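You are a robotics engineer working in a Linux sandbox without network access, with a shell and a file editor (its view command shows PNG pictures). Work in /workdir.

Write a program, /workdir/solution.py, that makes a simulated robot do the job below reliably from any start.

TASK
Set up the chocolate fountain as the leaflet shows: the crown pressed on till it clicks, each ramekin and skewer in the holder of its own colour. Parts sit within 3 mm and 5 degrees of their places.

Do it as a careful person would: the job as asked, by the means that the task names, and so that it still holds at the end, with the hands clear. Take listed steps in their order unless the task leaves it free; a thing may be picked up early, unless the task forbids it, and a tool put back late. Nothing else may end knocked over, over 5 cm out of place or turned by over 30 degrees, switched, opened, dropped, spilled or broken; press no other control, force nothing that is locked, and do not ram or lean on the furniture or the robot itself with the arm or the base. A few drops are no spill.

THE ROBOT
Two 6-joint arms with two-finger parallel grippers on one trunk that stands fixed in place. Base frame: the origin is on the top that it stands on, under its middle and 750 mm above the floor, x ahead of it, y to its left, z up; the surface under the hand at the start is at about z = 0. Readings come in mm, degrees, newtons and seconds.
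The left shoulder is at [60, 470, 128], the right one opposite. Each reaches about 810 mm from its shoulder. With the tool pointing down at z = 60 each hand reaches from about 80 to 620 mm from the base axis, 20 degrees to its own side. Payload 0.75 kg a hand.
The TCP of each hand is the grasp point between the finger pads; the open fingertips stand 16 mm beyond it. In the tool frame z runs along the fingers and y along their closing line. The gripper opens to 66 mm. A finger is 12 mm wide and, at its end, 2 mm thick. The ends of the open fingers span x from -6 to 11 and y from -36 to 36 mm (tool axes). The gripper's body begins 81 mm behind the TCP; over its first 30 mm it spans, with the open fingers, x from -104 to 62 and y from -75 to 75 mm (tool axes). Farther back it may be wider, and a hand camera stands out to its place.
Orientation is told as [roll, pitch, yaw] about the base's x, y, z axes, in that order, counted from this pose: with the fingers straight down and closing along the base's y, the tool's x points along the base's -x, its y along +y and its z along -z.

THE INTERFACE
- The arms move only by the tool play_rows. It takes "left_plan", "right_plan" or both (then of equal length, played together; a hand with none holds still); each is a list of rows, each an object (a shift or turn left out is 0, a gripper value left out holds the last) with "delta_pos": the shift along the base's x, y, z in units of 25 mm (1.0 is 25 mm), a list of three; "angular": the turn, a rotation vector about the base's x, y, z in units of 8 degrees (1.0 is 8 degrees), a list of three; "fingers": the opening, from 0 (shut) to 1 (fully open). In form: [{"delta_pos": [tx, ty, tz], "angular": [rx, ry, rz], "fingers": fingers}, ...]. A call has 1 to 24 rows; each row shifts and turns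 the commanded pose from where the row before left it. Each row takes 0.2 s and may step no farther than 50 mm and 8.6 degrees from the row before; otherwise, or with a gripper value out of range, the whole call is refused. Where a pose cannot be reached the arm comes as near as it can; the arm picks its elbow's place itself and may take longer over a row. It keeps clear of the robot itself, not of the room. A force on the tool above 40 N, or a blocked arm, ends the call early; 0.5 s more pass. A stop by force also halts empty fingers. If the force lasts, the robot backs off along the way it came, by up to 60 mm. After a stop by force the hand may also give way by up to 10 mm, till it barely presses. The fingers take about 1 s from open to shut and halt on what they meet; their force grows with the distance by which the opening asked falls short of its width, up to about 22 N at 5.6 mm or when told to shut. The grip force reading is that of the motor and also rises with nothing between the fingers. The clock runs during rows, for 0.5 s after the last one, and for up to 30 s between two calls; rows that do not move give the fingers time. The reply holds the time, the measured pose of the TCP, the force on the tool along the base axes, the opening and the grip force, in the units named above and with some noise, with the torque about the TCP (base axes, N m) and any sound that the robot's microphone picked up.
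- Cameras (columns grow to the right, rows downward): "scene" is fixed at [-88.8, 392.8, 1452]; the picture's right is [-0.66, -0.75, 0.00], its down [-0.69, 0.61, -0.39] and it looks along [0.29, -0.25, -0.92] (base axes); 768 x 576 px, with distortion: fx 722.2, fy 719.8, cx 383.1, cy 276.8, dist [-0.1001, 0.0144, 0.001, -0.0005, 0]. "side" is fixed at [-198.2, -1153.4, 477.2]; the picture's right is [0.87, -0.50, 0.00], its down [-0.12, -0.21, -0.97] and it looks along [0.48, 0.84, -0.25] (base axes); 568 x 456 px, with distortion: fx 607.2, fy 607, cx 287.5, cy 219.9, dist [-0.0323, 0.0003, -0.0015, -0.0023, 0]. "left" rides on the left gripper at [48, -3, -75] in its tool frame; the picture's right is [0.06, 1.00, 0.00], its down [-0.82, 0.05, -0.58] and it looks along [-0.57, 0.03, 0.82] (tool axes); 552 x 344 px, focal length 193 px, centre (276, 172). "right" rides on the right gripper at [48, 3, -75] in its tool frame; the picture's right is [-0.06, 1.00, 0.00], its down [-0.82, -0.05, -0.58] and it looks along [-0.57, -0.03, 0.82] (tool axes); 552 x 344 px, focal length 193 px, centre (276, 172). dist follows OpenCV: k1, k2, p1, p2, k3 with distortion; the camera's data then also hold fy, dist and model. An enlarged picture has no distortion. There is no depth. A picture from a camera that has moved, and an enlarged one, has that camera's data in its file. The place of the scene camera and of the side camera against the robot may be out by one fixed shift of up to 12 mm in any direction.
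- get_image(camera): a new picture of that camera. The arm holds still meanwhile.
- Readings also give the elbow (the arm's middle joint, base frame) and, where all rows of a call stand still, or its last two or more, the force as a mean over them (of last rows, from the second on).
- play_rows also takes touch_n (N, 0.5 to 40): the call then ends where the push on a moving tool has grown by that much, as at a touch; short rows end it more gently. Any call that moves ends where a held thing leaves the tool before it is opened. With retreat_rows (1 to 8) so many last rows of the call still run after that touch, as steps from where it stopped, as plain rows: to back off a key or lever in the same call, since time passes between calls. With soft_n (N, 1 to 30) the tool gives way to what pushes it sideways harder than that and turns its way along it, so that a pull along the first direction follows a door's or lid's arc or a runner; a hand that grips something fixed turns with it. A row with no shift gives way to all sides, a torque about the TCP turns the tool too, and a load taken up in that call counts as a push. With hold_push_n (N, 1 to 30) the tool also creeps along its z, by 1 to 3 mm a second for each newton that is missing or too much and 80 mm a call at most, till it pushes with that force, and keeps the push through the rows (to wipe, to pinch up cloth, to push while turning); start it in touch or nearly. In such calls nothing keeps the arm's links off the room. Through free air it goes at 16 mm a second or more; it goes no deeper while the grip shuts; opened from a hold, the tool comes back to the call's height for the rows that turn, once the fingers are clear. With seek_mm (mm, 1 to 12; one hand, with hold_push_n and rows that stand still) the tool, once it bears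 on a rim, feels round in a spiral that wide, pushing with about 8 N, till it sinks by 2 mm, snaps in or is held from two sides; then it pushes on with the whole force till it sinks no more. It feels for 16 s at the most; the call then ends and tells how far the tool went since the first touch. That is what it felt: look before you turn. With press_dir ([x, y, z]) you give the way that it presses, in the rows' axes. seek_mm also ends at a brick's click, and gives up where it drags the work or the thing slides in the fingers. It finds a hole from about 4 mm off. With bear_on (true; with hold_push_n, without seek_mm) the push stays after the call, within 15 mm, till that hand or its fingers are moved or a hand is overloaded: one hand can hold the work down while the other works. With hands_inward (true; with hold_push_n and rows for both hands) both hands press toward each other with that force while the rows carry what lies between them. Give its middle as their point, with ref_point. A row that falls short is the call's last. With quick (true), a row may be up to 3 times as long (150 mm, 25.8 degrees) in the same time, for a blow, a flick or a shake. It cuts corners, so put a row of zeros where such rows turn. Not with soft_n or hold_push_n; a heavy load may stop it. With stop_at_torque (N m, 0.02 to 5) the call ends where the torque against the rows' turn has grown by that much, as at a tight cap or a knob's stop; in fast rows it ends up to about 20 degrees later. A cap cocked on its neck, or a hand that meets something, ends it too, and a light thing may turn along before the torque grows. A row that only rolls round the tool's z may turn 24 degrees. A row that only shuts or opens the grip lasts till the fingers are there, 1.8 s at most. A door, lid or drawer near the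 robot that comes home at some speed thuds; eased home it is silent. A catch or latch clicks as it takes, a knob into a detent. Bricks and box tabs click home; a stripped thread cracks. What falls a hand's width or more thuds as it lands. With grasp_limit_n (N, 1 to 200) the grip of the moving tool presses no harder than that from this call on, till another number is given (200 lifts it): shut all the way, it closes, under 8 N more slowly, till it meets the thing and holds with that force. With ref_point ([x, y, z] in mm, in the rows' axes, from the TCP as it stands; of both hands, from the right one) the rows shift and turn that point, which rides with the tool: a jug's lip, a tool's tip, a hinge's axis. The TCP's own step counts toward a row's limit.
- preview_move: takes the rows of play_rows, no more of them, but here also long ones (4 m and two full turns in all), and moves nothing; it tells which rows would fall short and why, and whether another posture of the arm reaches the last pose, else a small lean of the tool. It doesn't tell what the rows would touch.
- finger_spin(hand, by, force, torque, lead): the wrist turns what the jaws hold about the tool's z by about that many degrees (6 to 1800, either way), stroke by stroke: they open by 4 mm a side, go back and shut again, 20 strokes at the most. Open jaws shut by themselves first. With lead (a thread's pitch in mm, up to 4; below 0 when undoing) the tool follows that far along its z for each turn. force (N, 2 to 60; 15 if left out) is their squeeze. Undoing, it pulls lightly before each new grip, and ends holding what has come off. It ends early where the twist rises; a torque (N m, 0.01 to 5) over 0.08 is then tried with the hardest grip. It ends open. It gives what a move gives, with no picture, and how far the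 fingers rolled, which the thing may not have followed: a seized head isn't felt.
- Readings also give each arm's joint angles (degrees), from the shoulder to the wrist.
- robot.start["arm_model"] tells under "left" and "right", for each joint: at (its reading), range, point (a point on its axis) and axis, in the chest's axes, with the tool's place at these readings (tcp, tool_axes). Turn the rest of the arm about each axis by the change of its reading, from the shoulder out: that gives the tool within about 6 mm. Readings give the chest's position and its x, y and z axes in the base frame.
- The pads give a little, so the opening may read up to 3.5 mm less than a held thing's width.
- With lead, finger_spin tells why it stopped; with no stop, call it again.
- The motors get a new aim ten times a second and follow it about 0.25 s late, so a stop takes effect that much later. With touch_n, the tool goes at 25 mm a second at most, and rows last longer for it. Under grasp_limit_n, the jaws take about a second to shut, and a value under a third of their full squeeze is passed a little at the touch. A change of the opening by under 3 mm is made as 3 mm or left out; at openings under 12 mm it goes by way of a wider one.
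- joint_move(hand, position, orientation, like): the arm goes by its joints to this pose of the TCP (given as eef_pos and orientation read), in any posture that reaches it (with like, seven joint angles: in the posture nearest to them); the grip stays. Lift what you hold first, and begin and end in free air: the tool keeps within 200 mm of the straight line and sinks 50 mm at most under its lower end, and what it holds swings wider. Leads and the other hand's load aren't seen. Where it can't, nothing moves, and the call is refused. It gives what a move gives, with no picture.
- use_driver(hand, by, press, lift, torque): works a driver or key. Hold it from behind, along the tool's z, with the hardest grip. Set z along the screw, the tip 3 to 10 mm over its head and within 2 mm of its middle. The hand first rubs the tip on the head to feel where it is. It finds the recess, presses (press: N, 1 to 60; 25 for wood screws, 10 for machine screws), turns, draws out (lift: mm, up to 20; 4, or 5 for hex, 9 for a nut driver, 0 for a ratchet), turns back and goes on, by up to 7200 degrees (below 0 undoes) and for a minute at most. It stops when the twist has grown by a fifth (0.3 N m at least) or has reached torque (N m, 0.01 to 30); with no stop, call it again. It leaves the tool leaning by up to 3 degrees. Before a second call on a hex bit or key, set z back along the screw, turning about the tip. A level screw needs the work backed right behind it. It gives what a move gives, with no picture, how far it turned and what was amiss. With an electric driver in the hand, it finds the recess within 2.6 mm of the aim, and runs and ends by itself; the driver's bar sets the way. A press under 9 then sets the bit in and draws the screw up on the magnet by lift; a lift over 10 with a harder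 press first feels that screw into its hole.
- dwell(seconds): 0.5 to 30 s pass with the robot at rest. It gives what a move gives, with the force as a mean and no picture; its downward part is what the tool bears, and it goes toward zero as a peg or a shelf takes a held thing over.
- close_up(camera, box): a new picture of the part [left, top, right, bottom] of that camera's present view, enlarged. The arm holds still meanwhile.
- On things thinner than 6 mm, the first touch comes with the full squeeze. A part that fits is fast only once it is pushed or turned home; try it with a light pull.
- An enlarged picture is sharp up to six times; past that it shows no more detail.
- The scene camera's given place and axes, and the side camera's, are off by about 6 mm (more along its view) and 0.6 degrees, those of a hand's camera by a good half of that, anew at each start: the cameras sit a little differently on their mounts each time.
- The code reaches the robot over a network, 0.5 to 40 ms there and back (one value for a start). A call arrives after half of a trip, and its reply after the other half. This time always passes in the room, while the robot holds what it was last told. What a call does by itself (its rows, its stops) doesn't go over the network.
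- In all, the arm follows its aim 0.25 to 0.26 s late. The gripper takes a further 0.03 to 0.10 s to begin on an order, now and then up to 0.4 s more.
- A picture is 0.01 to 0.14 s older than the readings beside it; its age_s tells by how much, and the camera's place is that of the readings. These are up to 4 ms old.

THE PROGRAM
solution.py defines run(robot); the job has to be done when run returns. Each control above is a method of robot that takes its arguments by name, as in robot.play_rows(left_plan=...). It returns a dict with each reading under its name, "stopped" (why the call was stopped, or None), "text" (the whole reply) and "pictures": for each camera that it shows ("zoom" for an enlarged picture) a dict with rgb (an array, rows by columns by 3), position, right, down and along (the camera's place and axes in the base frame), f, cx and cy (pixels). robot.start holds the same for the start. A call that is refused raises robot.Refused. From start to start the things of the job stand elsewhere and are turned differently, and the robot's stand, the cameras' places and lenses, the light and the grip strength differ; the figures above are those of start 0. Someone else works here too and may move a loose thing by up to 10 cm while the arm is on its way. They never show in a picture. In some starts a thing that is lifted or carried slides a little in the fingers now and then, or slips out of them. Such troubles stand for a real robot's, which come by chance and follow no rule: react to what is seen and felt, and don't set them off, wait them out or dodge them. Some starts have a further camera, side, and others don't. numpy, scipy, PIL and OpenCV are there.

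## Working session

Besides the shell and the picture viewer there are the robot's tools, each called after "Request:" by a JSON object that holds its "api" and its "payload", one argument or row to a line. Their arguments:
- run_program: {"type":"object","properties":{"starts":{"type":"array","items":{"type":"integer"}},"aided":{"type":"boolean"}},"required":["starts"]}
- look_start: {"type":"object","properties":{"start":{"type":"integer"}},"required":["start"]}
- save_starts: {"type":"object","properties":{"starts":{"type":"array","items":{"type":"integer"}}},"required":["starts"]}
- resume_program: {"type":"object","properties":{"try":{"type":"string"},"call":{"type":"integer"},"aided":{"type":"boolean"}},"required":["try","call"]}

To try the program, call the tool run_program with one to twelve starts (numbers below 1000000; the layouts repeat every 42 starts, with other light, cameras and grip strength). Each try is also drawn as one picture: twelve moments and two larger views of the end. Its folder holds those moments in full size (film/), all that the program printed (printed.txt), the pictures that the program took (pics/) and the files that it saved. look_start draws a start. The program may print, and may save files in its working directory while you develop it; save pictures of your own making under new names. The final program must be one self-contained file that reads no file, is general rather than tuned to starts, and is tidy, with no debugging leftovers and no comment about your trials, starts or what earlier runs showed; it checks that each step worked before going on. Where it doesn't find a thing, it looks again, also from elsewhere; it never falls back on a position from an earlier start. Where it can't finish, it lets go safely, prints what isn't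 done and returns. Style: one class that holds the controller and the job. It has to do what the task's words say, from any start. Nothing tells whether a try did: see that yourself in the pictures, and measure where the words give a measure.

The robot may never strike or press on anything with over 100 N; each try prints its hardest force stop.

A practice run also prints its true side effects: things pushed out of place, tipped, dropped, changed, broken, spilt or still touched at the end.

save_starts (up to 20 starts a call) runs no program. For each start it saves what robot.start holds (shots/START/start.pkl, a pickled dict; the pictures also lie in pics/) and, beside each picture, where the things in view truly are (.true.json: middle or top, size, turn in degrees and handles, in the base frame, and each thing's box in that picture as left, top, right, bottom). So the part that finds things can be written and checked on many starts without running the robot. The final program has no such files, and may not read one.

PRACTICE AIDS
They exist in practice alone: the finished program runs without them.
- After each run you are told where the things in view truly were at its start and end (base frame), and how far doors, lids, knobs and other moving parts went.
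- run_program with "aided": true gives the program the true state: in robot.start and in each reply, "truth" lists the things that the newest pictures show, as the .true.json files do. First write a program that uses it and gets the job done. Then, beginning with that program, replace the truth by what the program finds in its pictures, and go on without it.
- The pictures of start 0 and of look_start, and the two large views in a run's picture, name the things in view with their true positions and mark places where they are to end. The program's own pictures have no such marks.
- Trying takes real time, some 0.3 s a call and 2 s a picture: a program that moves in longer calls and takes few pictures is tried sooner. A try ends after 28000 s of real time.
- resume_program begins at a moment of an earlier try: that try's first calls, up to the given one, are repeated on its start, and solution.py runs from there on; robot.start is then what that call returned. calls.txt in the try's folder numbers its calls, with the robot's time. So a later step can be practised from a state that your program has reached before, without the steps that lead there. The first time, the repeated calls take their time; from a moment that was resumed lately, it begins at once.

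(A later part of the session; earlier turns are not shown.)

```bash
cd /workdir/dev && cat src/c_kinds.py && sed -n 1,420p src/d_job.py
```

```text
# ---------------------------------------------------------------- the job

def kind(width, low, depth, lean, lift, rests=(), seat=None, gates=(), leeway=180):
    """How a kind of part is held, found and fitted.

    width: across the place where it is gripped; low: height on it of the fingers' lowest corner;
    depth: how far the fingertips reach past its axis; lean: the tool's best angle to that axis;
    lift: how far it is raised to come free; rests: tilts in which it may lie about;
    seat: height of its foot over the base's;
    gates: for each narrow place on the way down, the height over the seat at which it is met,
    the height on the part that meets it, and how nearly it has to be hit;
    leeway: how far the lean may be off its best.
    """
    return Record(width=width, low=low, depth=depth, lean=lean, lift=lift, rests=rests, seat=seat, gates=gates,
                  rise=gates[0][0] + 22 if gates else 0, leeway=leeway)


KINDS = {
    "ramekin": kind(54, 16, 13, 15, 30, (0, 22, 45, 69, 90), 12, [(6, 0, 1.0)]),
    "basin": kind(58, 6, 7, 10, 30, (0, 8), 66, [(18, 0, 0.8), (6, 0, 0.9)]),
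    "auger": kind(9, 126, 10, 20, 35, (0, 90), 70, [(14, 0, 0.8)]),
    "tower": kind(42, 59, 13, 45, 30, (0, 87), 70, [(142, 0, 2.0), (124, 0, 0.9), (12, 0, 0.9)]),
    "large tier": kind(49.2, 20.3, 5, 20, 30, (0, 12), 109.2, [(87, 16, 2.5), (52, 16, 1.5), (27, 16, 0.6)]),
    "medium tier": kind(43.2, 17.3, 5, 20, 30, (0, 13), 140, [(59, 13, 2.5), (47, 13, 1.5), (24, 13, 0.6)]),
    "small tier": kind(37.2, 15.3, 5, 20, 30, (0, 15), 167, [(34, 11, 2.5), (22, 11, 0.6)]),
    "crown": kind(50.6, 14, 8, 20, 30, (0, 25, 46, 68, 90), 191, [(21, 0, 2.5), (9, 0, 0.6)]),
    "skewer": kind(12, 105, 13, 17, 44, (0, 72, 104, 88), 12, [(30, 0, 1.2)], 13),
}
# Grips by which a skewer is passed from hand to hand.
BY_THE_NECK, BY_THE_END = kind(12, 82, 9, 75, 44), kind(12, 110, 9, 60, 44)
ORDER = tuple(KINDS)
ON_THE_TOWER = ORDER[4:8]
# Holders on the base: their places, and radius and height of a circle that shows their colour.
HOLDERS = {"ramekin": (RINGS, 25.8, 18.1), "skewer": (TUBES, 6.6, 42.1)}
BOARD_TOP = 12.0
# Corners of the board and the table, from the middle of the skewers' rack.
BOARD = (np.array([-277.0, -143.0]), np.array([33.0, 702.0]))
TABLE = (np.array([-520.0, -320.0]), np.array([130.0, 870.0]))
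WORKSPACE = [np.array([x, y, BOARD_TOP]) for x in (210, 460) for y in (-440, -200, 40, 280, 500)]
CELL = 127
# Shares of a shape's edges that a fit must find: where it is expected, where it is sought, to end a search.
FOUND, LIKELY, CERTAIN = 0.42, 0.5, 0.7
# Views of the base for calibrating: bearing, lean and roll of the tool, aim past its middle, least distance.
LOOKOUTS = [(0, 5, 0, 0, 300), (-35, 20, 0, 0, 300), (-20, 30, 70, 0, 300), (0, 40, 110, 0, 280),
            (0, 25, 30, 0, 280), (15, -10, 0, 0, 280), (40, 20, 0, 0, 300), (20, 30, -70, 0, 300),
            (0, 40, -110, 0, 280), (0, 25, 0, 110, 220), (20, 15, 0, 70, 180), (0, 5, 0, 60, 180)]


def among(thing, things):
    return any(thing is other for other in things)


def bodies(things):
    return [(SHAPES[thing.kind], thing.frame) for thing in things]


def middle(name, frame):
    return apply(frame, SHAPES[name][0].middle)


def outline(part):
    return apply(part.frame, surface_points(part.kind))


class FountainJob:
    """The controller of both arms and the job that they do."""

    def __init__(self, robot):
        self.robot = robot
        self.troubles = (RuntimeError, ValueError, robot.Refused)
        self.reading = robot.start
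        self.overview = robot.start["pictures"]["scene"]
        self.scene_fix = np.eye(4)
        self.arms = {side: self.new_arm(side) for side in SHOULDERS}
        self.base = self.rack = None
        self.fixtures, self.parts, self.sightings, self.sockets = [], [], [], []
        self.holder_colours = {}
        self.clicked = False
        self.stance, self.failed_stances = None, []
        self.last_trouble = "it would not stay in place"

    def new_arm(self, side):
        joints, picture = self.read_joints(side), self.robot.start["pictures"][side]
        mount = inverse(self.read_tool(side)) @ camera_pose(picture)
        sunk = np.array([0, 0.7, 0.7, 0, 0, 0])
        return Record(side=side, command=chain(SHOULDERS[side], joints + lag(joints, sunk))[0], way=sunk,
                      bias=np.zeros(6), offsets=np.zeros(6), shoulder=np.array(SHOULDERS[side]),
                      home=np.array(SHOULDERS[side]), picture=picture, told_mount=mount, mount=mount, lens=1.0,
                      opening=FULL_OPENING, part=None, grip=None, hold=None, sighted=False, parked=False)

    # ------------------------------------------------------------ moving

    def read_tool(self, side):
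        rotation = Rotation.from_euler("xyz", self.reading[side + "_orientation"], degrees=True).as_matrix()
        return pose(rotation @ DOWNWARD, self.reading[side + "_eef_pos"])

    def read_joints(self, side, tool=None):
        told = np.radians(self.reading[side + "_joint angles"])[[0, 1, 3, 4, 5, 6]] * JOINT_SIGNS[side]
        joints = solve(SHOULDERS[side], self.read_tool(side) if tool is None else tool, told)
        return joints if abs(joints - told).max() < 2 * DEG else told

    def joints(self, arm):
        return self.read_joints(arm.side) + arm.offsets

    def tool(self, arm):
        return chain(arm.shoulder, self.joints(arm))[0]

    def play(self, arm, targets):
        """Sends the poses as rows.  False if the robot stopped short."""
        rows = []
        for target in targets:
            shift = target[:3, 3] - arm.command[:3, 3]
            rotation = to_vector(target[:3, :3] @ arm.command[:3, :3].T) / DEG
            count = max(1, math.ceil(max(norm(shift) / 49, norm(rotation) / 8.5)))
            rows += [{"delta_pos": (shift / count / 25).tolist(), "angular": (rotation / count / 8).tolist(),
                      "fingers": 0.0 if arm.part else arm.opening / FULL_OPENING}] * count
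            arm.command = target
        for first in range(0, len(rows), 24):
            self.reading = self.robot.play_rows(**{arm.side + "_plan": rows[first:first + 24]})
            if arm.part and arm.part.kind == "crown":
                self.clicked |= any(sound in str(self.reading.get("heard")) for sound in ("snap", "click"))
            if self.reading["stopped"]:
                arm.command, arm.way = self.read_tool(arm.side), np.zeros(6)
                return False
            if any(key.startswith(arm.side + " hand out of reach") for key in self.reading):
                joints = self.read_joints(arm.side)
                arm.command = chain(SHOULDERS[arm.side], joints + arm.bias + lag(joints, arm.way))[0]
                return False
        return True

    def halt(self):
        return RuntimeError("the arm was stopped: " + (self.reading["stopped"] or "it can't reach there"))

    def swing(self, arm, joints):
        """Goes by the joints, which alone takes the wrist through its straight posture."""
        arm.way, arm.parked = np.sign(joints - self.joints(arm)), False
        told = joints - arm.offsets + arm.bias + lag(joints, arm.way)
        tool = chain(SHOULDERS[arm.side], told)[0]
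        self.reading = self.robot.joint_move(
            hand=arm.side, position=tool[:3, 3].tolist(), like=np.insert(told * JOINT_SIGNS[arm.side] / DEG, 2, 0).tolist(),
            orientation=Rotation.from_matrix(tool[:3, :3] @ DOWNWARD).as_euler("xyz", degrees=True).tolist())
        arm.command = self.read_tool(arm.side) if self.reading["stopped"] else tool
        if self.reading["stopped"]:
            raise self.halt()

    def follow(self, arm, path, learn=0.5):
        """Moves through the joint angles, leading each joint by its lag, and learns from what is left."""
        passed, moved, commands = self.joints(arm), np.zeros(6, bool), []
        arm.way, arm.parked = 0.6 * arm.way, False
        for joints in path:
            moving = abs(joints - passed) > LEAST_STEP
            arm.way = np.where(moving, np.sign(joints - passed), arm.way)
            passed, moved = np.where(moving, joints, passed), moved | moving
            commands.append(passed - arm.offsets + arm.bias + lag(passed, arm.way))
        through = self.play(arm, chain(SHOULDERS[arm.side], np.array(commands + commands[-1:]))[0])
        if through:
            arm.bias = np.clip(arm.bias + learn * moved * (passed - self.joints(arm)), -2 * DEG, 2 * DEG)
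        return through

    def line(self, arm, goal, step):
        """Joint angles along the straight way of the tool to the goal."""
        start, joints = self.tool(arm), self.joints(arm)
        shift, rotation = goal[:3, 3] - start[:3, 3], to_vector(goal[:3, :3] @ start[:3, :3].T)
        count, path = math.ceil(max(norm(shift) / step, norm(rotation) / (5 * DEG), 1)), []
        for share in np.arange(1, count + 1) / count:
            joints = solve(arm.shoulder, pose(from_vector(share * rotation) @ start[:3, :3],
                                              start[:3, 3] + share * shift), joints)
            path.append(joints)
        if np.isnan(path).any():
            raise RuntimeError("out of reach")
        return path

    def glide(self, arm, goal, step=12, learn=0.5):
        if not self.follow(arm, self.line(arm, goal, step), learn):
            raise self.halt()

    def settle(self, arm, goal, point, aside, below, above):
        """Corrects the tool's pose till a point that rides with it is near enough to its aim."""
        for _ in range(6):
            tool = self.tool(arm)
            error = apply(tool, point) - apply(goal, point)
            level = -below <= error[2] <= above
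            if level and norm(error[:2]) <= aside and norm(to_vector(tool[:3, :3] @ goal[:3, :3].T)) < DEG:
                return
            self.follow(arm, self.line(arm, shifted(goal, UP * (error[2] - 0.3) * level), 4))
            if self.reading["stopped"]:
                raise self.halt()

    def set_fingers(self, arm, opening):
        """Opens or shuts the fingers and tells how far apart they end."""
        self.reading = self.robot.play_rows(**{arm.side + "_plan": [{"fingers": opening / FULL_OPENING}]})
        return self.reading[arm.side + "_opening"]

    # ------------------------------------------------------------ keeping clear

    def spheres(self, arm, joints, opening, load=None):
        """Centres and radii of spheres that cover the hand, its load (a part and its hold) and the arm."""
        tool, (shoulder, elbow, _, wrist) = chain(arm.shoulder, joints)
        hand = [finger_spheres(round(opening)), GRIPPER]
        if load:
            points = apply(load[1], surface_points(load[0].kind))
            hand.append(np.c_[points, np.zeros(len(points))])
        hand = np.concatenate(hand)
        links = [wrist + share * (elbow - wrist) for share in np.linspace(0, 1, 7)]
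        links += [elbow + share * (shoulder - elbow) for share in (0.2, 0.4, 0.6)]
        return (np.concatenate([apply(tool, hand[:, :3]), np.stack(links, -2)], -2),
                np.r_[hand[:, 3], np.full(len(links), 40)])

    def floor(self, points, margin=0):
        """Height of the board or the table under the points."""
        local = apply(inverse(self.rack), points)[..., :2]
        return BOARD_TOP * ((local > BOARD[0] - margin) & (local < BOARD[1] + margin)).all(-1)

    def room_gap(self, points):
        """Distance from the mast, table, leaflet and wall; before the survey, from all that may stand about."""
        gap = np.minimum(norm(points[:, :2]) - 45, 60)
        if self.rack is None:
            over_base = 140 - norm(points[:, :2] - self.base.frame[:2, 3]) if self.base else -np.inf
            return np.minimum(gap, np.maximum(points[:, 2] - 175, np.minimum(over_base, points[:, 2] - 90)))
        x, y, z = apply(inverse(self.rack), points).T
        leaflet = np.maximum.reduce([(30 - x + 0.25 * z) * 0.97, z - 330, abs(y - 277) - 260])
        crockery = np.maximum(y - TABLE[0][1] + 20, points[:, 2] - 70)
        return np.minimum.reduce([gap, leaflet, crockery, 190 - x, points[:, 2] - self.floor(points, 8) + 4])

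    def clearance(self, arm, joints, opening, load=None, ignore=(), close=()):
        """For each set of joint angles, the least gap to anything.  Near the close parts less will do."""
        centres, radii = self.spheres(arm, joints, opening, load)
        points = centres.reshape(-1, 3)
        gap = self.room_gap(points)
        for thing in self.fixtures + self.parts:
            if thing.frame is not None and not among(thing, ignore) and not (load and thing is load[0]):
                slack = 6 * among(thing, close)
                gap = np.minimum(gap, distance_from(SHAPES[thing.kind], thing.frame, points) + slack)
        other = self.other(arm)
        if not other.parked and not among(other, ignore):
            for centre, radius in zip(*self.spheres(other, self.joints(other), other.opening)):
                gap = np.minimum(gap, norm(points - centre) - radius)
        gap, hand = gap.reshape(centres.shape[:-1]) - radii, centres[..., :-3, :]
        pedestal = norm(hand - (*arm.shoulder[:2], 57)) - 115 - radii[:-3]
        return np.minimum(gap.min(-1), pedestal.min(-1))

    def other(self, arm):
        return next(other for other in self.arms.values() if other is not arm)

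    def waypoints(self, arm, start, goal):
        """Postures to pass through: raised above both ends, and scattered between them."""
        rng, found = np.random.default_rng(0), []
        for joints in (start, goal):
            tool, inward = chain(arm.shoulder, joints)[0], -polar(1, joints[0] / DEG)
            offsets = [up * UP + back * inward for up, back in
                       ((40, 0), (30, 60), (100, 0), (100, 90), (170, 40), (170, 160), (260, 120), (260, 260))]
            offsets += [30 * UP - back * tool[:3, 2] for back in (40, 100)]
            found.append(solve(arm.shoulder, shifted(tool, np.array(offsets)), joints))
        found.append(start + rng.random((90, 1)) * (goal - start)
                     + rng.normal((0, -15, -10, 0, 0, 0), (20, 20, 25, 15, 20, 15), (90, 6)) * DEG)
        found = np.concatenate(found)
        bent = (found[:, 2] > ELBOW_STRAIGHT + 15 * DEG) & (abs(found[:, 4]) > 12 * DEG)
        return found[bent & ((found > LOWEST + 4 * DEG) & (found < HIGHEST - 4 * DEG)).all(1)]

    def route(self, arm, start, goal):
        """Joint angles along the shortest clear way over the waypoints."""
        load = (arm.part, arm.hold) if arm.part else None
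        opening = max(arm.opening, self.reading[arm.side + "_opening"])
        ends = self.clearance(arm, np.array([start, goal]), opening, load)

        def is_clear(path):
            need = np.minimum(ends[0] + 0.15 * span(start, path), ends[1] + 0.15 * span(goal, path)) - 3
            return self.clearance(arm, path, opening, load) >= np.minimum(need, 18)

        stops = self.waypoints(arm, start, goal)
        stops = np.concatenate([[start, goal], stops[is_clear(stops)]])
        lengths, legs = span(stops[:, None], stops) + 30, {}
        for _ in range(600):
            total, before = dijkstra(lengths, indices=1, return_predecessors=True)
            if total[0] == np.inf:
                break
            way = [0]
            while way[-1] != 1:
                way.append(before[way[-1]])
            for a, b in zip(way, way[1:]):
                if (a, b) not in legs:
                    leg = np.linspace(stops[a], stops[b], math.ceil(lengths[a, b] / 11) + 1)[1:]
                    if not is_clear(leg).all():
                        lengths[a, b] = lengths[b, a] = np.inf
                        break
                    legs[a, b] = leg[::-3][::-1]
            else:
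                return np.concatenate([legs[pair] for pair in zip(way, way[1:])])
        raise RuntimeError("no clear way")

    def travel(self, arm, goal):
        """Takes the arm through free air to the goal's joint angles."""
        arm.shoulder = arm.home
        for _ in range(2):
            path = self.route(arm, self.joints(arm), goal)
            if len(path) > 1:
                path = np.insert(path, -1, (path[-2] + 2 * goal) / 3, 0)
            path = path[(abs(path[:, 4]) > 8 * DEG) | (np.arange(len(path)) == len(path) - 1)]
            for leg in np.split(path, np.flatnonzero(np.diff(np.sign(path[:, 4]))) + 1):
                if self.joints(arm)[4] * np.sign(leg[0, 4]) < 6 * DEG:
                    self.swing(arm, leg[0])
                if not self.follow(arm, leg):
                    raise self.halt()
            if abs(self.joints(arm) - goal).max() < 8 * DEG:
                return
        raise RuntimeError("the arm did not arrive")

    def approach(self, arm, tool, offset):
        """Travels to a pose that lies off the tool's final one, in the posture of that."""
        self.travel(arm, solve(arm.shoulder, shifted(tool, offset), solve(arm.shoulder, tool)))

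    def park(self, arm):
        """Folds the arm away to its own side, out of the scene camera's view."""
        if not arm.parked:
            self.travel(arm, np.radians([np.sign(arm.shoulder[1]) * 50, -15, 85, 0, 100, 0]))
            arm.parked = True

    # ------------------------------------------------------------ looking

    def take_view(self, camera, points, margin):
        """A view from the scene or a hand camera, enlarged to the points and a margin round them."""
        arm = self.arms.get(camera)
        whole = arm.picture if arm else self.overview
        size = np.array(whole["rgb"].shape[1::-1])
        frame = self.tool(arm) @ arm.mount if arm else self.scene_fix @ camera_pose(whole)
        local = apply(inverse(frame), np.reshape(points, (-1, 3)))
        depth = np.maximum(local[:, 2:], 30)
        flat = local[:, :2] / depth
        if whole.get("dist") is not None:
            flat = flat * (1 + whole["dist"][0] * (flat ** 2).sum(1, keepdims=True))
        low, high = (np.clip((whole["cx"], whole["cy"]) + whole["f"] * corner, 0, size)
                     for corner in ((flat - margin / depth).min(0), (flat + margin / depth).max(0)))
        reach = np.clip(((high - low) / size).max(), 1 / 6, 1) * size / 2
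        centre = np.clip((low + high) / 2, reach, size - reach)
        box = np.clip(np.r_[centre - reach, centre + reach], 0, np.r_[size, size])
        picture = self.robot.close_up(camera=camera, box=box.tolist())["pictures"]["zoom"]
        if arm:
            told = self.read_joints(camera, camera_pose(picture) @ inverse(arm.told_mount))
            view = make_view(picture, chain(arm.shoulder, told + arm.offsets)[0] @ arm.mount, arm.lens)
            view.told = told
            self.mask_fingers(arm, view)
        else:
            view = make_view(picture, self.scene_fix @ camera_pose(picture))
            self.mask_arms(view)
        view.camera = camera
        return view

    def mask_fingers(self, arm, view):
        inner = self.reading[arm.side + "_opening"] / 2
        for side in (-1, 1):
            sections = [[(x, side * y, z + 1) for x in (low - 1, high + 1) for y in (inner - 0.3, inner + thick + 3)]
                        for z, low, high, thick in FINGER[:-1]]
            for first, second in zip(sections, sections[1:]):
                cover(view, apply(inverse(arm.mount), first + second))

    def mask_arms(self, view):
        for arm in self.arms.values():
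            centres, radii = self.spheres(arm, self.joints(arm), arm.opening)
            local = apply(inverse(view.frame), centres)
            for (x, y), radius in zip(pixels(view, local), (radii + 8) * view.focal / local[:, 2]):
                cv2.circle(view.mask, (int(x), int(y)), int(radius), 1, -1)

    def others(self, things):
        return bodies(other for other in self.fixtures + self.parts
                      if other.frame is not None and not among(other, things))

    def fit_part(self, view, part, frame, shift, tilt):
        """Fits a part that lies within about shift mm and tilt degrees of frame; the fit holds its pose."""
        fits, threaded = [], part.kind == "auger"
        pivot = next((apply(self.tool(arm), PADS) for arm in self.arms.values() if arm.part is part),
                     middle(part.kind, frame))
        for spin in np.arange(6 if threaded else 1) * np.pi / 3:
            guess = frame @ pose(turn(2, spin))
            fits.append(locate(view, [(SHAPES[part.kind], guess)], pivot,
                               doubt_of(guess, shift, tilt, 25 if threaded else 0.1), self.others([part])))
            fits[-1].frame, fits[-1].view, fits[-1].kind = fits[-1].move @ guess, view, part.kind
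        return max(fits, key=lambda fit: fit.merit)

    def look_at(self, camera, part, shift, tilt, view=None, least=FOUND):
        """Finds a part again near where it should be.  False if it doesn't show there."""
        view = view or self.take_view(camera, outline(part), 10 + 3 * shift)
        fit = self.fit_part(view, part, part.frame, shift, tilt)
        if fit.score < least + 0.15:
            wider = self.fit_part(view, part, part.frame, 2.5 * shift, 3 * tilt)
            fit = wider if wider.score > fit.score + 0.12 else fit
        if fit.score >= least:
            part.frame = fit.frame
        return fit.score >= least

    def look_in_hand(self, arm, view=None):
        """Measures how the part really sits between the fingers, in which it may have slid or swung."""
        part = arm.part
        if self.reading[arm.side + "_opening"] < arm.opening - 6:
            raise RuntimeError("the " + part.kind + " slipped out")
        part.frame = self.tool(arm) @ arm.hold
        view = view or self.take_view(arm.side, outline(part), 20)
        tool = view.frame @ inverse(arm.mount)
        part.frame = tool @ arm.hold
        if not self.look_at(arm.side, part, *((0.3, 0.3) if arm.sighted else (1.2, 2.5)), view):
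            if arm.sighted:
                arm.sighted = False
                raise RuntimeError("the skewer has moved in the fingers")
            swung = [tool @ twist(np.r_[0, 0, 0, 0, swing * DEG, 0], PADS) @ arm.hold
                     for swing in range(-60, 61, 15)]
            fit = max((self.fit_part(view, part, frame, 5, 6) for frame in swung), key=lambda fit: fit.score)
            if fit.score < FOUND:
                raise RuntimeError("the " + part.kind + " doesn't show in the hand")
            part.frame = fit.frame
        arm.hold = inverse(tool) @ part.frame

    def sight_tip(self, arm):
        """Corrects a held skewer's tilt, which its outline hardly tells, by where its tip shows."""
        eye = arm.mount[:3, 3]
        for aside in (15, -15, 20, -20, 13, -13):
            over = self.over_seat(arm, KINDS["skewer"].rise - 2)
            self.glide(arm, shifted(over, aside * over[:3, 1]))
            view = self.take_view(arm.side, apply(self.tool(arm) @ arm.hold, [-40 * UP, 128 * UP]), 12)
            self.look_in_hand(arm, view)
            end = shaft_end(view, arm.part.frame)
            if end is not None:
                tip, seen = apply(arm.hold, [0 * UP, end * UP]) - eye
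                lever = tip + eye - PADS
                swing = np.cross(lever, seen * norm(tip) / norm(seen) - tip) / (lever @ tip / norm(tip)) ** 2
                arm.hold = twist(np.r_[0, 0, 0, swing], PADS) @ arm.hold
                if arm.sighted and abs(end) < 4:
                    return
                arm.sighted = True
        raise RuntimeError("the skewer's tip doesn't show")

    def lookout(self, arm, target, aside=0, lean=0, roll=0, beyond=0, nearest=320):
        """Joint angles from which the hand camera looks at the target or beyond it, or None."""
        bearing = math.atan2(*(target - arm.shoulder)[1::-1]) / DEG + aside
        rotation = turn(2, bearing * DEG) @ turn(1, -lean * DEG) @ DOWNWARD @ turn(2, roll * DEG)
        camera, distances = pose(rotation) @ arm.mount, np.arange(nearest, nearest + 130, 15)[:, None]
        tools = pose(rotation, target + polar(beyond, bearing) - camera[:3, 3] - distances * camera[:3, 2])
        return next((joints for joints in solve(arm.shoulder, tools)
                     if strain(joints) < 6 and self.clearance(arm, joints, FULL_OPENING) > 19), None)

    def looks(self, places, margin):
        """Lists of places with a view of each: first from the scene camera, then from a hand above them."""
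        square = np.array([(x, y, z) for x in (-CELL, CELL) for y in (-CELL, CELL) for z in (0, 60)])
        for arm in self.arms.values():
            self.park(arm)
        yield [(place, self.take_view("scene", place + square, margin)) for place in places]
        for arm in self.arms.values():
            for place in places:
                joints = self.lookout(arm, place, lean=-15) if place[1] * np.sign(arm.shoulder[1]) > -150 else None
                if joints is not None:
                    self.travel(arm, joints)
                    yield [(place, self.take_view(arm.side, place + square, margin))]
            self.park(arm)

    # ------------------------------------------------------------ calibrating

    def find_base(self):
        for tiles in self.looks([np.array([350, y, BOARD_TOP]) for y in (-110, 130)], 130):
            rough = [(score, frame, view) for place, view in tiles for score, frame in scan(
                view, SHAPES["base"], pose(turn(2, np.arange(0, 360, 8) * DEG), place), CELL, 6)]
            rough.sort(key=lambda found: -found[0])
            if rough:
                view = self.take_view(rough[0][2].camera, rough[0][1][:3, 3], 180)
                fits = [(locate(view, [(SHAPES["base"], frame)], frame[:3, 3], doubt_of(frame, 7, 0.7, 4)), frame)
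                        for _, frame, _ in rough[:4]]
                fit, frame = max(fits, key=lambda pair: pair[0].score)
                if fit.score >= FOUND:
                    return fit.move @ frame
        raise RuntimeError("the base doesn't show")

    def calibrate(self):
        """Finds each arm's joint offsets and camera mount, and the base's true place, from views of it."""
        rough = self.base.frame
        for arm in self.arms.values():
            self.park(self.other(arm))
            for stance in LOOKOUTS:
                joints = self.lookout(arm, self.base.frame[:3, 3] + 40 * UP, *stance)
                if joints is None:
                    continue
                self.travel(arm, joints)
                view = self.take_view(arm.side, apply(self.base.frame, circle(140, 20, 12)), 15)
                known = len(self.seen_by(arm)) > 2
                doubt = np.diag([4 if known else 6] * 3 + [(1 if known else 3) * DEG] * 3) ** 2
                fit = locate(view, bodies([self.base]), view.frame[:3, 3], doubt, lens_doubt=0.01)
                if fit.score >= FOUND:
                    loose = fit.doubt + np.diag([0.4] * 3 + [0.1 * DEG] * 3 + [0.001]) ** 2
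```

```bash
cd /workdir/dev && sed -n 420,800p src/d_job.py
```

```text
                    loose = fit.doubt + np.diag([0.4] * 3 + [0.1 * DEG] * 3 + [0.001]) ** 2
                    self.sightings.append(Record(
                        side=arm.side, told=view.told, lens=arm.lens * (1 + fit.motion[6]),
                        camera=inverse(fit.move @ self.base.frame) @ view.frame,
                        weight=inverse(np.linalg.cholesky(loose))))
                    self.adjust(rough)
            if len(self.seen_by(arm)) < 3:
                raise RuntimeError("the " + arm.side + " hand's camera doesn't see the base")

    def seen_by(self, arm):
        return [seen for seen in self.sightings if seen.side == arm.side]

    def adjust(self, rough):
        """Sets the base's place and the arms' errors to what best explains all sightings."""
        spread = np.r_[10, 10, DEG, np.tile(np.r_[np.radians([1, 1.5, 1.5, 2, 2, 3]), [2] * 3, [4] * 3,
                                                  [0.4 * DEG] * 3, 0.008], 2)]

        def errors(values):
            out, values = [values], values * spread
            self.base.frame = pose(turn(2, math.atan2(rough[1, 0], rough[0, 0]) + values[2]),
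                                   np.r_[rough[:2, 3] + values[:2], BOARD_TOP])
            for arm, own in zip(self.arms.values(), values[3:].reshape(2, -1)):
                arm.shoulder = arm.home = SHOULDERS[arm.side] + own[6:9]
                arm.offsets, arm.lens = own[:6], 1 + own[15]
                arm.mount = arm.told_mount @ twist(own[9:15], np.zeros(3))
                mine = self.seen_by(arm)
                if mine:
                    model = chain(arm.shoulder, np.array([seen.told for seen in mine]) + arm.offsets)[0] @ arm.mount
                    real = self.base.frame @ np.array([seen.camera for seen in mine])
                    off = np.c_[model[:, :3, 3] - real[:, :3, 3],
                                to_vector(model[:, :3, :3] @ np.swapaxes(real[:, :3, :3], 1, 2)),
                                [seen.lens - arm.lens for seen in mine]]
                    out += [seen.weight @ row for seen, row in zip(mine, off)]
            return np.concatenate(out)

        errors(least_squares(errors, np.zeros(len(spread)), loss="soft_l1", f_scale=2, max_nfev=12).x)

    def register_scene(self):
        """Corrects the scene camera's pose so that it shows the base where the hands found it."""
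        for arm in self.arms.values():
            self.park(arm)
        centre = self.base.frame[:3, 3]
        view = self.take_view("scene", centre, 170)
        lever = np.eye(6)
        lever[:3, 3:] = np.cross(np.eye(3), centre - view.frame[:3, 3]).T
        fit = locate(view, bodies([self.base]), centre, lever @ np.diag([7.0] * 3 + [0.5 * DEG] * 3) ** 2 @ lever.T)
        if fit.score < FOUND:
            raise RuntimeError("the base is not where the hands saw it")
        self.scene_fix = inverse(fit.move) @ self.scene_fix
        for name, (places, radius, height) in HOLDERS.items():
            self.holder_colours[name] = np.array([
                colour_at(view, apply(fit.move @ self.base.frame, at + circle(radius, height, 40)),
                          [(SHAPES["base"], fit.move @ self.base.frame)]) for at in places])

    # ------------------------------------------------------------ finding the parts

    @staticmethod
    def resting_poses(name, tilt, place):
        """Poses of a part that lies so tilted at a place, facing every way."""
        item = SHAPES[name][0]
        count = max(1, round(2 * np.pi * math.sin(tilt * DEG) * item.radius / 10))
        rotations = turn(2, np.arange(count) * 2 * np.pi / count) @ turn(1, tilt * DEG)
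        height = -(surface_points(name) @ rotations[0, 2]).min()
        return pose(rotations, place - rotations @ item.middle * (1, 1, 0) + height * UP)

    def rested(self, part, frame, view):
        """The pose slid along the line of sight, which tells distance poorly, to where the part bears."""
        ray = middle(part.kind, frame) - view.frame[:3, 3]
        if frame[2, 2] > 0.98 and part.kind in ("auger", "skewer"):
            drop = 2 * BOARD_TOP - frame[2, 3]
            return shifted(frame, ray / ray[2] * drop) if abs(drop) < 25 else frame
        slides = np.arange(-35, 50)[:, None] * ray / norm(ray)
        points = (apply(frame, surface_points(part.kind)) + slides[:, None]).reshape(-1, 3)
        gap = points[:, 2] - self.floor(points, -8)
        for thing in [self.base] + [other for other in self.parts if other.placed]:
            gap = np.minimum(gap, distance_from(SHAPES[thing.kind], thing.frame, points))
        bears = gap.reshape(len(slides), -1).min(1) < 0.5
        return shifted(frame, slides[bears.argmax()]) if bears.any() and not bears[0] else frame

    def on_table(self, points):
        """Whether the points are over the table, and not over the robot's feet or behind the leaflet."""
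        local = apply(inverse(self.rack), points)[:, :2]
        feet = np.min([norm(points[:, :2] - shoulder[:2]) for shoulder in SHOULDERS.values()], 0)
        return (((local > TABLE[0]) & (local < TABLE[1])).all(1) & (feet > 118)
                & (self.room_gap(points * (1, 1, 0) + 30 * UP) > 0))

    def is_free(self, part, frame):
        """Whether the part could lie there without being inside something else."""
        points, centre = apply(frame, surface_points(part.kind)), middle(part.kind, frame)
        if (not self.on_table(centre[None])[0] or points[:, 2].min() < -14
                or any(norm(centre - spot) < 15 for spot in part.refuted)):
            return False
        for thing in [self.base] + self.parts:
            if thing is not part and thing.frame is not None:
                alike = thing.kind == part.kind or not (thing is self.base or thing.placed)
                reach = max(0.6 * SHAPES[thing.kind][0].profile[:, 0].max(), 15)
                if alike and norm((centre - middle(thing.kind, thing.frame))[:2]) < reach:
                    return False
                if (distance_from(SHAPES[thing.kind], thing.frame, points) < 0.5).mean() > 0.2:
                    return False
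        return True

    def is_genuine(self, part, fit):
        """Whether a fit shows the part itself, and not edges of things that are known to be there."""
        view, frame = fit.view, fit.frame
        sight = middle(part.kind, frame) - view.frame[:3, 3]
        if not fit.score or part.kind == "skewer" and abs(sight @ frame[:3, 2]) > 0.99 * norm(sight):
            return False
        known = visible_edges(view, self.others([part]), gap=2, most=20000).points
        gaps = KDTree(pixels(view, known)).query(pixels(view, fit.edges.points))[0] * norm(sight) / view.focal
        return (gaps < 0.9).mean() < 0.55 and self.is_free(part, self.rested(part, frame, view))

    def fit_upright(self, part, tiles):
        """The best fits of the part standing upright anywhere on the tiles."""
        hits = [hit + (view,) for place, view in tiles
                for hit in scan(view, SHAPES[part.kind], [pose(position=place)], CELL, 5)]
        hits = sorted((hit for hit in hits if self.is_free(part, hit[1])), key=lambda hit: -hit[0])
        fits = sorted((self.fit_part(view, part, frame, (4, 4, 6), 6) for _, frame, view in hits[:5]),
                      key=lambda fit: -fit.score)
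        return [self.look_closer(fit.view.camera, part, fit.frame, (2, 2, 5), 5) for fit in fits[:1]]

    def fit_lying(self, part, view, spot):
        """The best fits of the part lying near a spot in any tilt."""
        shape, place = SHAPES[part.kind], spot * (1, 1, 0) + self.floor(spot) * UP
        tilts = KINDS[part.kind].rests + ((35, 135, 180) if part.tries > 1 else ())
        hits = [hit for tilt in tilts for hit in scan(
            view, shape, self.resting_poses(part.kind, tilt, place), 5 + 0.7 * shape[0].radius, 3, 1)]
        hits.sort(key=lambda hit: -hit[0])
        fits = [self.fit_part(view, part, frame, (3, 3, 5), 7) for _, frame in hits[:30]]
        return sorted(fits, key=lambda fit: -fit.score)[:3]

    def oddities(self, tiles):
        """Spots on the table that stand out from the wood and that no known thing accounts for."""
        ticks = np.arange(-CELL - 30, CELL + 31, 2.0)
        square, known = np.stack(np.broadcast_arrays(ticks[:, None], ticks, 15), -1), []
        for thing in self.fixtures + self.parts:
            for item in SHAPES[thing.kind] if thing.frame is not None else ():
                points = apply(thing.frame, surface_points(item.name) + item.at)
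                known.append(points[points[:, 2] > 2 * BOARD_TOP + 4] if among(thing, self.fixtures) else points)
        grids = []
        for place, view in tiles:
            view = Record(**{**vars(view), "mask": view.mask.copy()})
            for points in filter(len, known):
                local = apply(inverse(view.frame), points)
                if local[:, 2].min() > 20:
                    cover(view, local)
            grids.append((view, place + square, self.on_table((place + square).reshape(-1, 3)).reshape(len(ticks), -1)))
        spots = [(rarity * (0.5 if norm(spot - self.base.frame[:3, 3]) < 140 else 1), spot, view)
                 for rarity, spot, view in rare_spots(grids)]
        return sorted(spots, key=lambda spot: -spot[0])[:7]

    def search(self, parts, tiles):
        """Seeks parts on the tiles: upright anywhere, then in any tilt at the oddities.  True if all show."""
        def missing():
            return {part.kind: part for part in parts if part.frame is None}

        def accept(fits, least):
            """Notes the best of these rival fits if it is good enough; else gives them all back."""
            for fit in sorted(fits, key=lambda fit: -fit.score):
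                part = missing().get(fit.kind)
                if part and fit.score >= least and self.is_genuine(part, fit):
                    self.note(part, fit)
                    return []
            return fits

        doubtful = []
        for name in [part.kind for part in parts if part.kind != "skewer"]:
            doubtful += accept(self.fit_upright(missing()[name], tiles), CERTAIN)
        for rarity, spot, view in self.oddities(tiles):
            if missing():
                view = self.take_view(view.camera, spot, 110)
                fits = [fit for part in missing().values() for fit in self.fit_lying(part, view, spot)]
                doubtful += accept(fits, CERTAIN - 0.1 * rarity)
        for _ in parts:
            accept(doubtful, LIKELY + 0.05)
        return not missing()

    def look_closer(self, camera, part, frame, shift, tilt):
        view = self.take_view(camera, apply(frame, surface_points(part.kind)), 10 + 2 * np.max(shift))
        return self.fit_part(view, part, frame, shift, tilt)

    def note(self, part, fit):
        """Records where a part was found and what colour it has."""
        if part.kind == "ramekin":
            points = apply(fit.frame, circle(25.9, 35.1, 60) if fit.frame[2, 2] > 0.6 else circle(27.1, 24, 60))
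            points = points[np.argsort(points[:, 2])[40:]]
        else:
            points = apply(fit.frame, np.r_[circle(5.6, 126.8, 16), circle(3, 128.1, 16), circle(6.1, 105, 16)])
        if part.kind in HOLDERS:
            part.colour = colour_at(fit.view, points, [(SHAPES[part.kind], fit.frame)])
        part.frame = self.rested(part, fit.frame, fit.view)

    def match_colours(self):
        """Gives each loose ramekin and skewer the free holder that is most like it in colour."""
        for name, colours in self.holder_colours.items():
            parts = [part for part in self.parts if part.kind == name and part.colour is not None]
            free = [k for k in range(len(colours)) if all(part.holder != k for part in parts if part.placed)]
            loose = [part for part in parts if not part.placed]
            if loose:
                for i, k in zip(*linear_sum_assignment([norm(colours[free] - part.colour) ** 2 for part in loose])):
                    loose[i].holder = free[k]

    def find_rack(self, tiles):
        """Finds the row of skewers, and with it the board and the leaflet."""
        yaws = turn(2, np.arange(-6, 7, 3) * DEG)
        found = [hit + (view,) for place, view in tiles
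                 for hit in scan(view, SHAPES["full rack"], pose(yaws, place + BOARD_TOP * UP), CELL, 3)]
        if not found:
            return False
        _, rough, view = max(found, key=lambda hit: hit[0])
        view = self.take_view(view.camera, apply(rough, [(0, y, z) for y in (-215, 215) for z in (0, 130)]), 15)
        fits = [(locate(view, [(SHAPES["full rack"], frame)], frame[:3, 3], doubt_of(frame, (3, 3, 1), 0.3, 2)), frame)
                for frame in (rough @ pose(position=(0, 39 * k, 0)) for k in range(-3, 4))]
        fit, frame = max(fits, key=lambda pair: pair[0].score * len(pair[0].edges.points))
        if fit.score < 0.25:
            return False
        rack = fit.move @ frame
        self.rack = pose(turn(2, math.atan2(rack[1, 0], rack[0, 0])), rack[:3, 3] * (1, 1, 0))
        self.fixtures.append(Record(kind="rack", frame=rack))
        self.sockets = [rack @ pose(position=socket) for socket in SOCKETS]
        view = self.take_view(view.camera, apply(rack, [(0, y, z) for y in (-100, 100) for z in (0, 130)]), 15)
        for socket in self.sockets:
            part = self.add_part("skewer")
            fit = self.fit_part(view, part, socket, 1, 2)
            if fit.score >= FOUND:
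                self.note(part, fit)
        return True

    def add_part(self, name):
        self.parts.append(Record(kind=name, frame=None, last_seen=None, refuted=[], colour=None, holder=None,
                                 spot=None, placed=False, tries=0))
        return self.parts[-1]

    def survey(self):
        """Finds the parts; any that doesn't show yet is sought again when its turn comes."""
        looks = self.looks(WORKSPACE, 45)
        tiles = next(looks)
        if not any(self.find_rack(some) for some in itertools.chain([tiles], looks)):
            raise RuntimeError("the skewers' rack doesn't show")
        for arm in self.arms.values():
            self.park(arm)
        for name in ("basin",) + ON_THE_TOWER[:3] + ("tower", "auger") + ("ramekin",) * 3 + ("crown",):
            self.add_part(name)
        self.search([part for part in self.parts if part.frame is None], tiles)
        self.fixtures += [Record(kind="stand", frame=pose(position=part.frame[:3, 3]))
                          for part in self.parts if part.kind == "auger" and part.frame is not None]
        self.parts.sort(key=lambda part: ORDER.index(part.kind))
        self.match_colours()

    def find_again(self, part):
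        """Seeks a part that is not where it was: there first, then all over the table and the base."""
        for arm in self.arms.values():
            self.park(arm)
        guesses = [(part.last_seen, 5, 8)] if part.last_seen is not None else []
        if part.kind not in HOLDERS or part.holder is not None:
            guesses.append((self.seat(part), (3, 3, 5), 6))
        if part.kind == "skewer":
            guesses += [(socket, 1.5, 2) for socket in self.sockets if self.is_free(part, socket)]
        fits = [self.look_closer("scene", part, *guess) for guess in guesses]
        fit = max((fit for fit in fits if self.is_genuine(part, fit)), key=lambda fit: fit.score, default=None)
        if fit and fit.score > 0.62:
            self.note(part, fit)
        elif not any(self.search([part], tiles) for tiles in self.looks(WORKSPACE, 45)):
            part.refuted.clear()
            raise RuntimeError("the " + part.kind + " can't be found")
        self.match_colours()

    @staticmethod
    def lose(part):
        if part.frame is not None:
            part.last_seen, part.frame, part.placed = part.frame, None, False

    def review(self, parts):
        """Checks with the scene camera that parts in plain sight are where they should be."""
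        def is_missing(fit):
            return len(fit.edges.points) >= 30 and fit.score < FOUND

        parts = [part for part in parts if part.frame is not None and not among(part, self.held())]
        if parts:
            view = self.take_view("scene", np.concatenate([outline(part) for part in parts]), 15)
            for part in parts:
                shift = 1.2 if part.placed and part.kind != "skewer" else 2.5
                if (is_missing(self.fit_part(view, part, part.frame, shift, shift))
                        and is_missing(self.look_closer("scene", part, part.frame, shift, shift))):
                    self.lose(part)

    def review_base(self):
        """Follows the base, and what stands on it, if the scene camera shows that it has moved."""
        placed, frame = [part for part in self.parts if part.placed], self.base.frame
        view = self.take_view("scene", frame[:3, 3], 170)
        fit = locate(view, bodies([self.base]), frame[:3, 3], doubt_of(frame, (3, 3, 0.1), 0.02, 1.5),
                     self.others([self.base]))
        move = fit.move
        if fit.score < FOUND - 0.1 and len(fit.edges.points) > 100:
            found = self.find_base()
            move = pose(turn(2, math.atan2(found[1, 0], found[0, 0])), (*found[:2, 3], BOARD_TOP)) @ inverse(frame)
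        if norm(apply(move @ frame, circle(120, 0, 4)) - apply(frame, circle(120, 0, 4))).max() > 1.5:
            for thing in [self.base] + placed:
                thing.frame = move @ thing.frame

    # ------------------------------------------------------------ choosing grips

    def held(self):
        return [arm.part for arm in self.arms.values() if arm.part]

    def seat(self, part):
        """Where the part is to go: its place on the base, or a spot where it is set aside."""
        if part.spot is not None:
            return part.spot
        holder = HOLDERS[part.kind][0][part.holder] if part.kind in HOLDERS else 0
        return self.base.frame @ pose(position=KINDS[part.kind].seat * UP + holder)

    def lift_for(self, part, grip):
        """How far the part has to be raised to come free, also from the fountain itself."""
        off = apply(inverse(self.seat(part)), part.frame[:3, 3])
        return max(grip.lift, (KINDS[part.kind].rise - off[2]) * (norm(off[:2]) < 15))

    def hold_for(self, part, grip, lean):
        """The part's pose in the tool's frame when the tool leans by so many degrees from its axis."""
        rotation, point = turn(1, -lean * DEG) @ DOWNWARD, apply(part.frame, (grip.low + 6) * UP)
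        depth = min(grip.depth, max(3.0, point[2] - self.floor(point) - 1.5))
        height = grip.low + depth * math.cos(lean * DEG) + 6.25 * abs(math.sin(lean * DEG))
        return inverse(pose(rotation, height * UP - rotation @ (3.2, 0, FINGER[0, 0] - depth)))

    @staticmethod
    def wide_enough(grip):
        return min(FULL_OPENING, max(grip.width + 12, 26))

    @staticmethod
    def way_out(tool, frame, name):
        """The shift that takes the open fingers off a part."""
        back = -tool[..., :3, 2] + 0.4 * UP
        tips = apply(inverse(frame), apply(tool, (3, 0, FINGER[0, 0])))
        above = np.maximum(0, SHAPES[name][0].profile[:, 1].max() - tips[..., 2])
        return back / norm(back)[..., None] * (28 + np.minimum(above, 25))[..., None]

    def stances(self, arm, part, grip, hold, frame, rise, spins):
        """Cost and tool pose for each way round a part at frame: to come or go open, and to lift or lower it."""
        tools = frame @ pose(turn(2, spins)) @ inverse(hold)
        out, joints = self.way_out(tools, frame, part.kind), solve(arm.shoulder, tools)
        moves = [solve(arm.shoulder, shifted(tools, shift), joints)
                 for shift in (out / 2, out, rise * UP / 2, rise * UP)]
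        cost = strain(joints)
        for moved in moves:
            cost = np.maximum(cost, strain(moved))
            cost[abs(moved - joints).max(1) > 50 * DEG] = np.inf
        for failed in self.failed_stances:
            unlike = ((tools - failed)[:, :3] ** 2 / (0.4, 0.4, 0.4, 40 ** 2)).sum((1, 2))
            cost += 4 * np.exp(-unlike)
        able = np.flatnonzero(cost < np.inf)
        if len(able):
            was, part.frame = part.frame, frame
            away = [] if self.other(arm).part and frame is was else [self.other(arm)]
            gaps = [self.clearance(arm, posture[able], self.wide_enough(grip), ignore=away, close=[part]) + more
                    for posture, more in ((joints, 0), (moves[0], 0), (moves[1], -3))]
            gaps += [self.clearance(arm, posture[able], grip.width, ignore=away + [part]) for posture in moves[2:]]
            gaps, part.frame = np.array(gaps), was
            cost[able] += np.where(gaps.min(0) < 2.5, np.inf, (np.maximum(0, 14 - gaps) ** 2).sum(0) / 50)
        return cost, tools

    def best_stance(self, arm, part, grip, hold, frame, rise, near=None):
        """Cost and tool pose of the cheapest stance; with near, among those close to that tool pose."""
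        spins, extra = np.arange(0, 360, 10) * DEG, 0
        if frame[2, 2] < 0.9:
            spins = np.r_[spins, math.atan2(frame[2, 1], frame[2, 0]) + np.array([0, np.pi])]
        if near is not None:
            between = inverse(frame) @ near @ hold
            turns = np.array([0, -5, 5, -10, 10, -15, 15])
            spins = math.atan2(between[1, 0] - between[0, 1], between[0, 0] + between[1, 1]) + turns * DEG
            extra = abs(turns) / 5
        cost, tools = self.stances(arm, part, grip, hold, frame, rise, spins)
        return cost.min(), tools[(cost + extra).argmin()]

    def plan(self, part, goal, rise, arms=None, grip=None):
        """The best arm and lean to take the part where it lies and bring it to the goal; cost inf if none."""
        grip, best = grip or KINDS[part.kind], Record(cost=np.inf)
        lift = 0 if among(part, self.held()) else self.lift_for(part, grip)
        leans = [lean for lean in range(-90, 91, 5) if abs(lean - grip.lean) <= grip.leeway]
        for lean in sorted(leans, key=lambda lean: abs(lean - grip.lean)):
            hold = self.hold_for(part, grip, lean)
            for arm in arms or self.arms.values():
```

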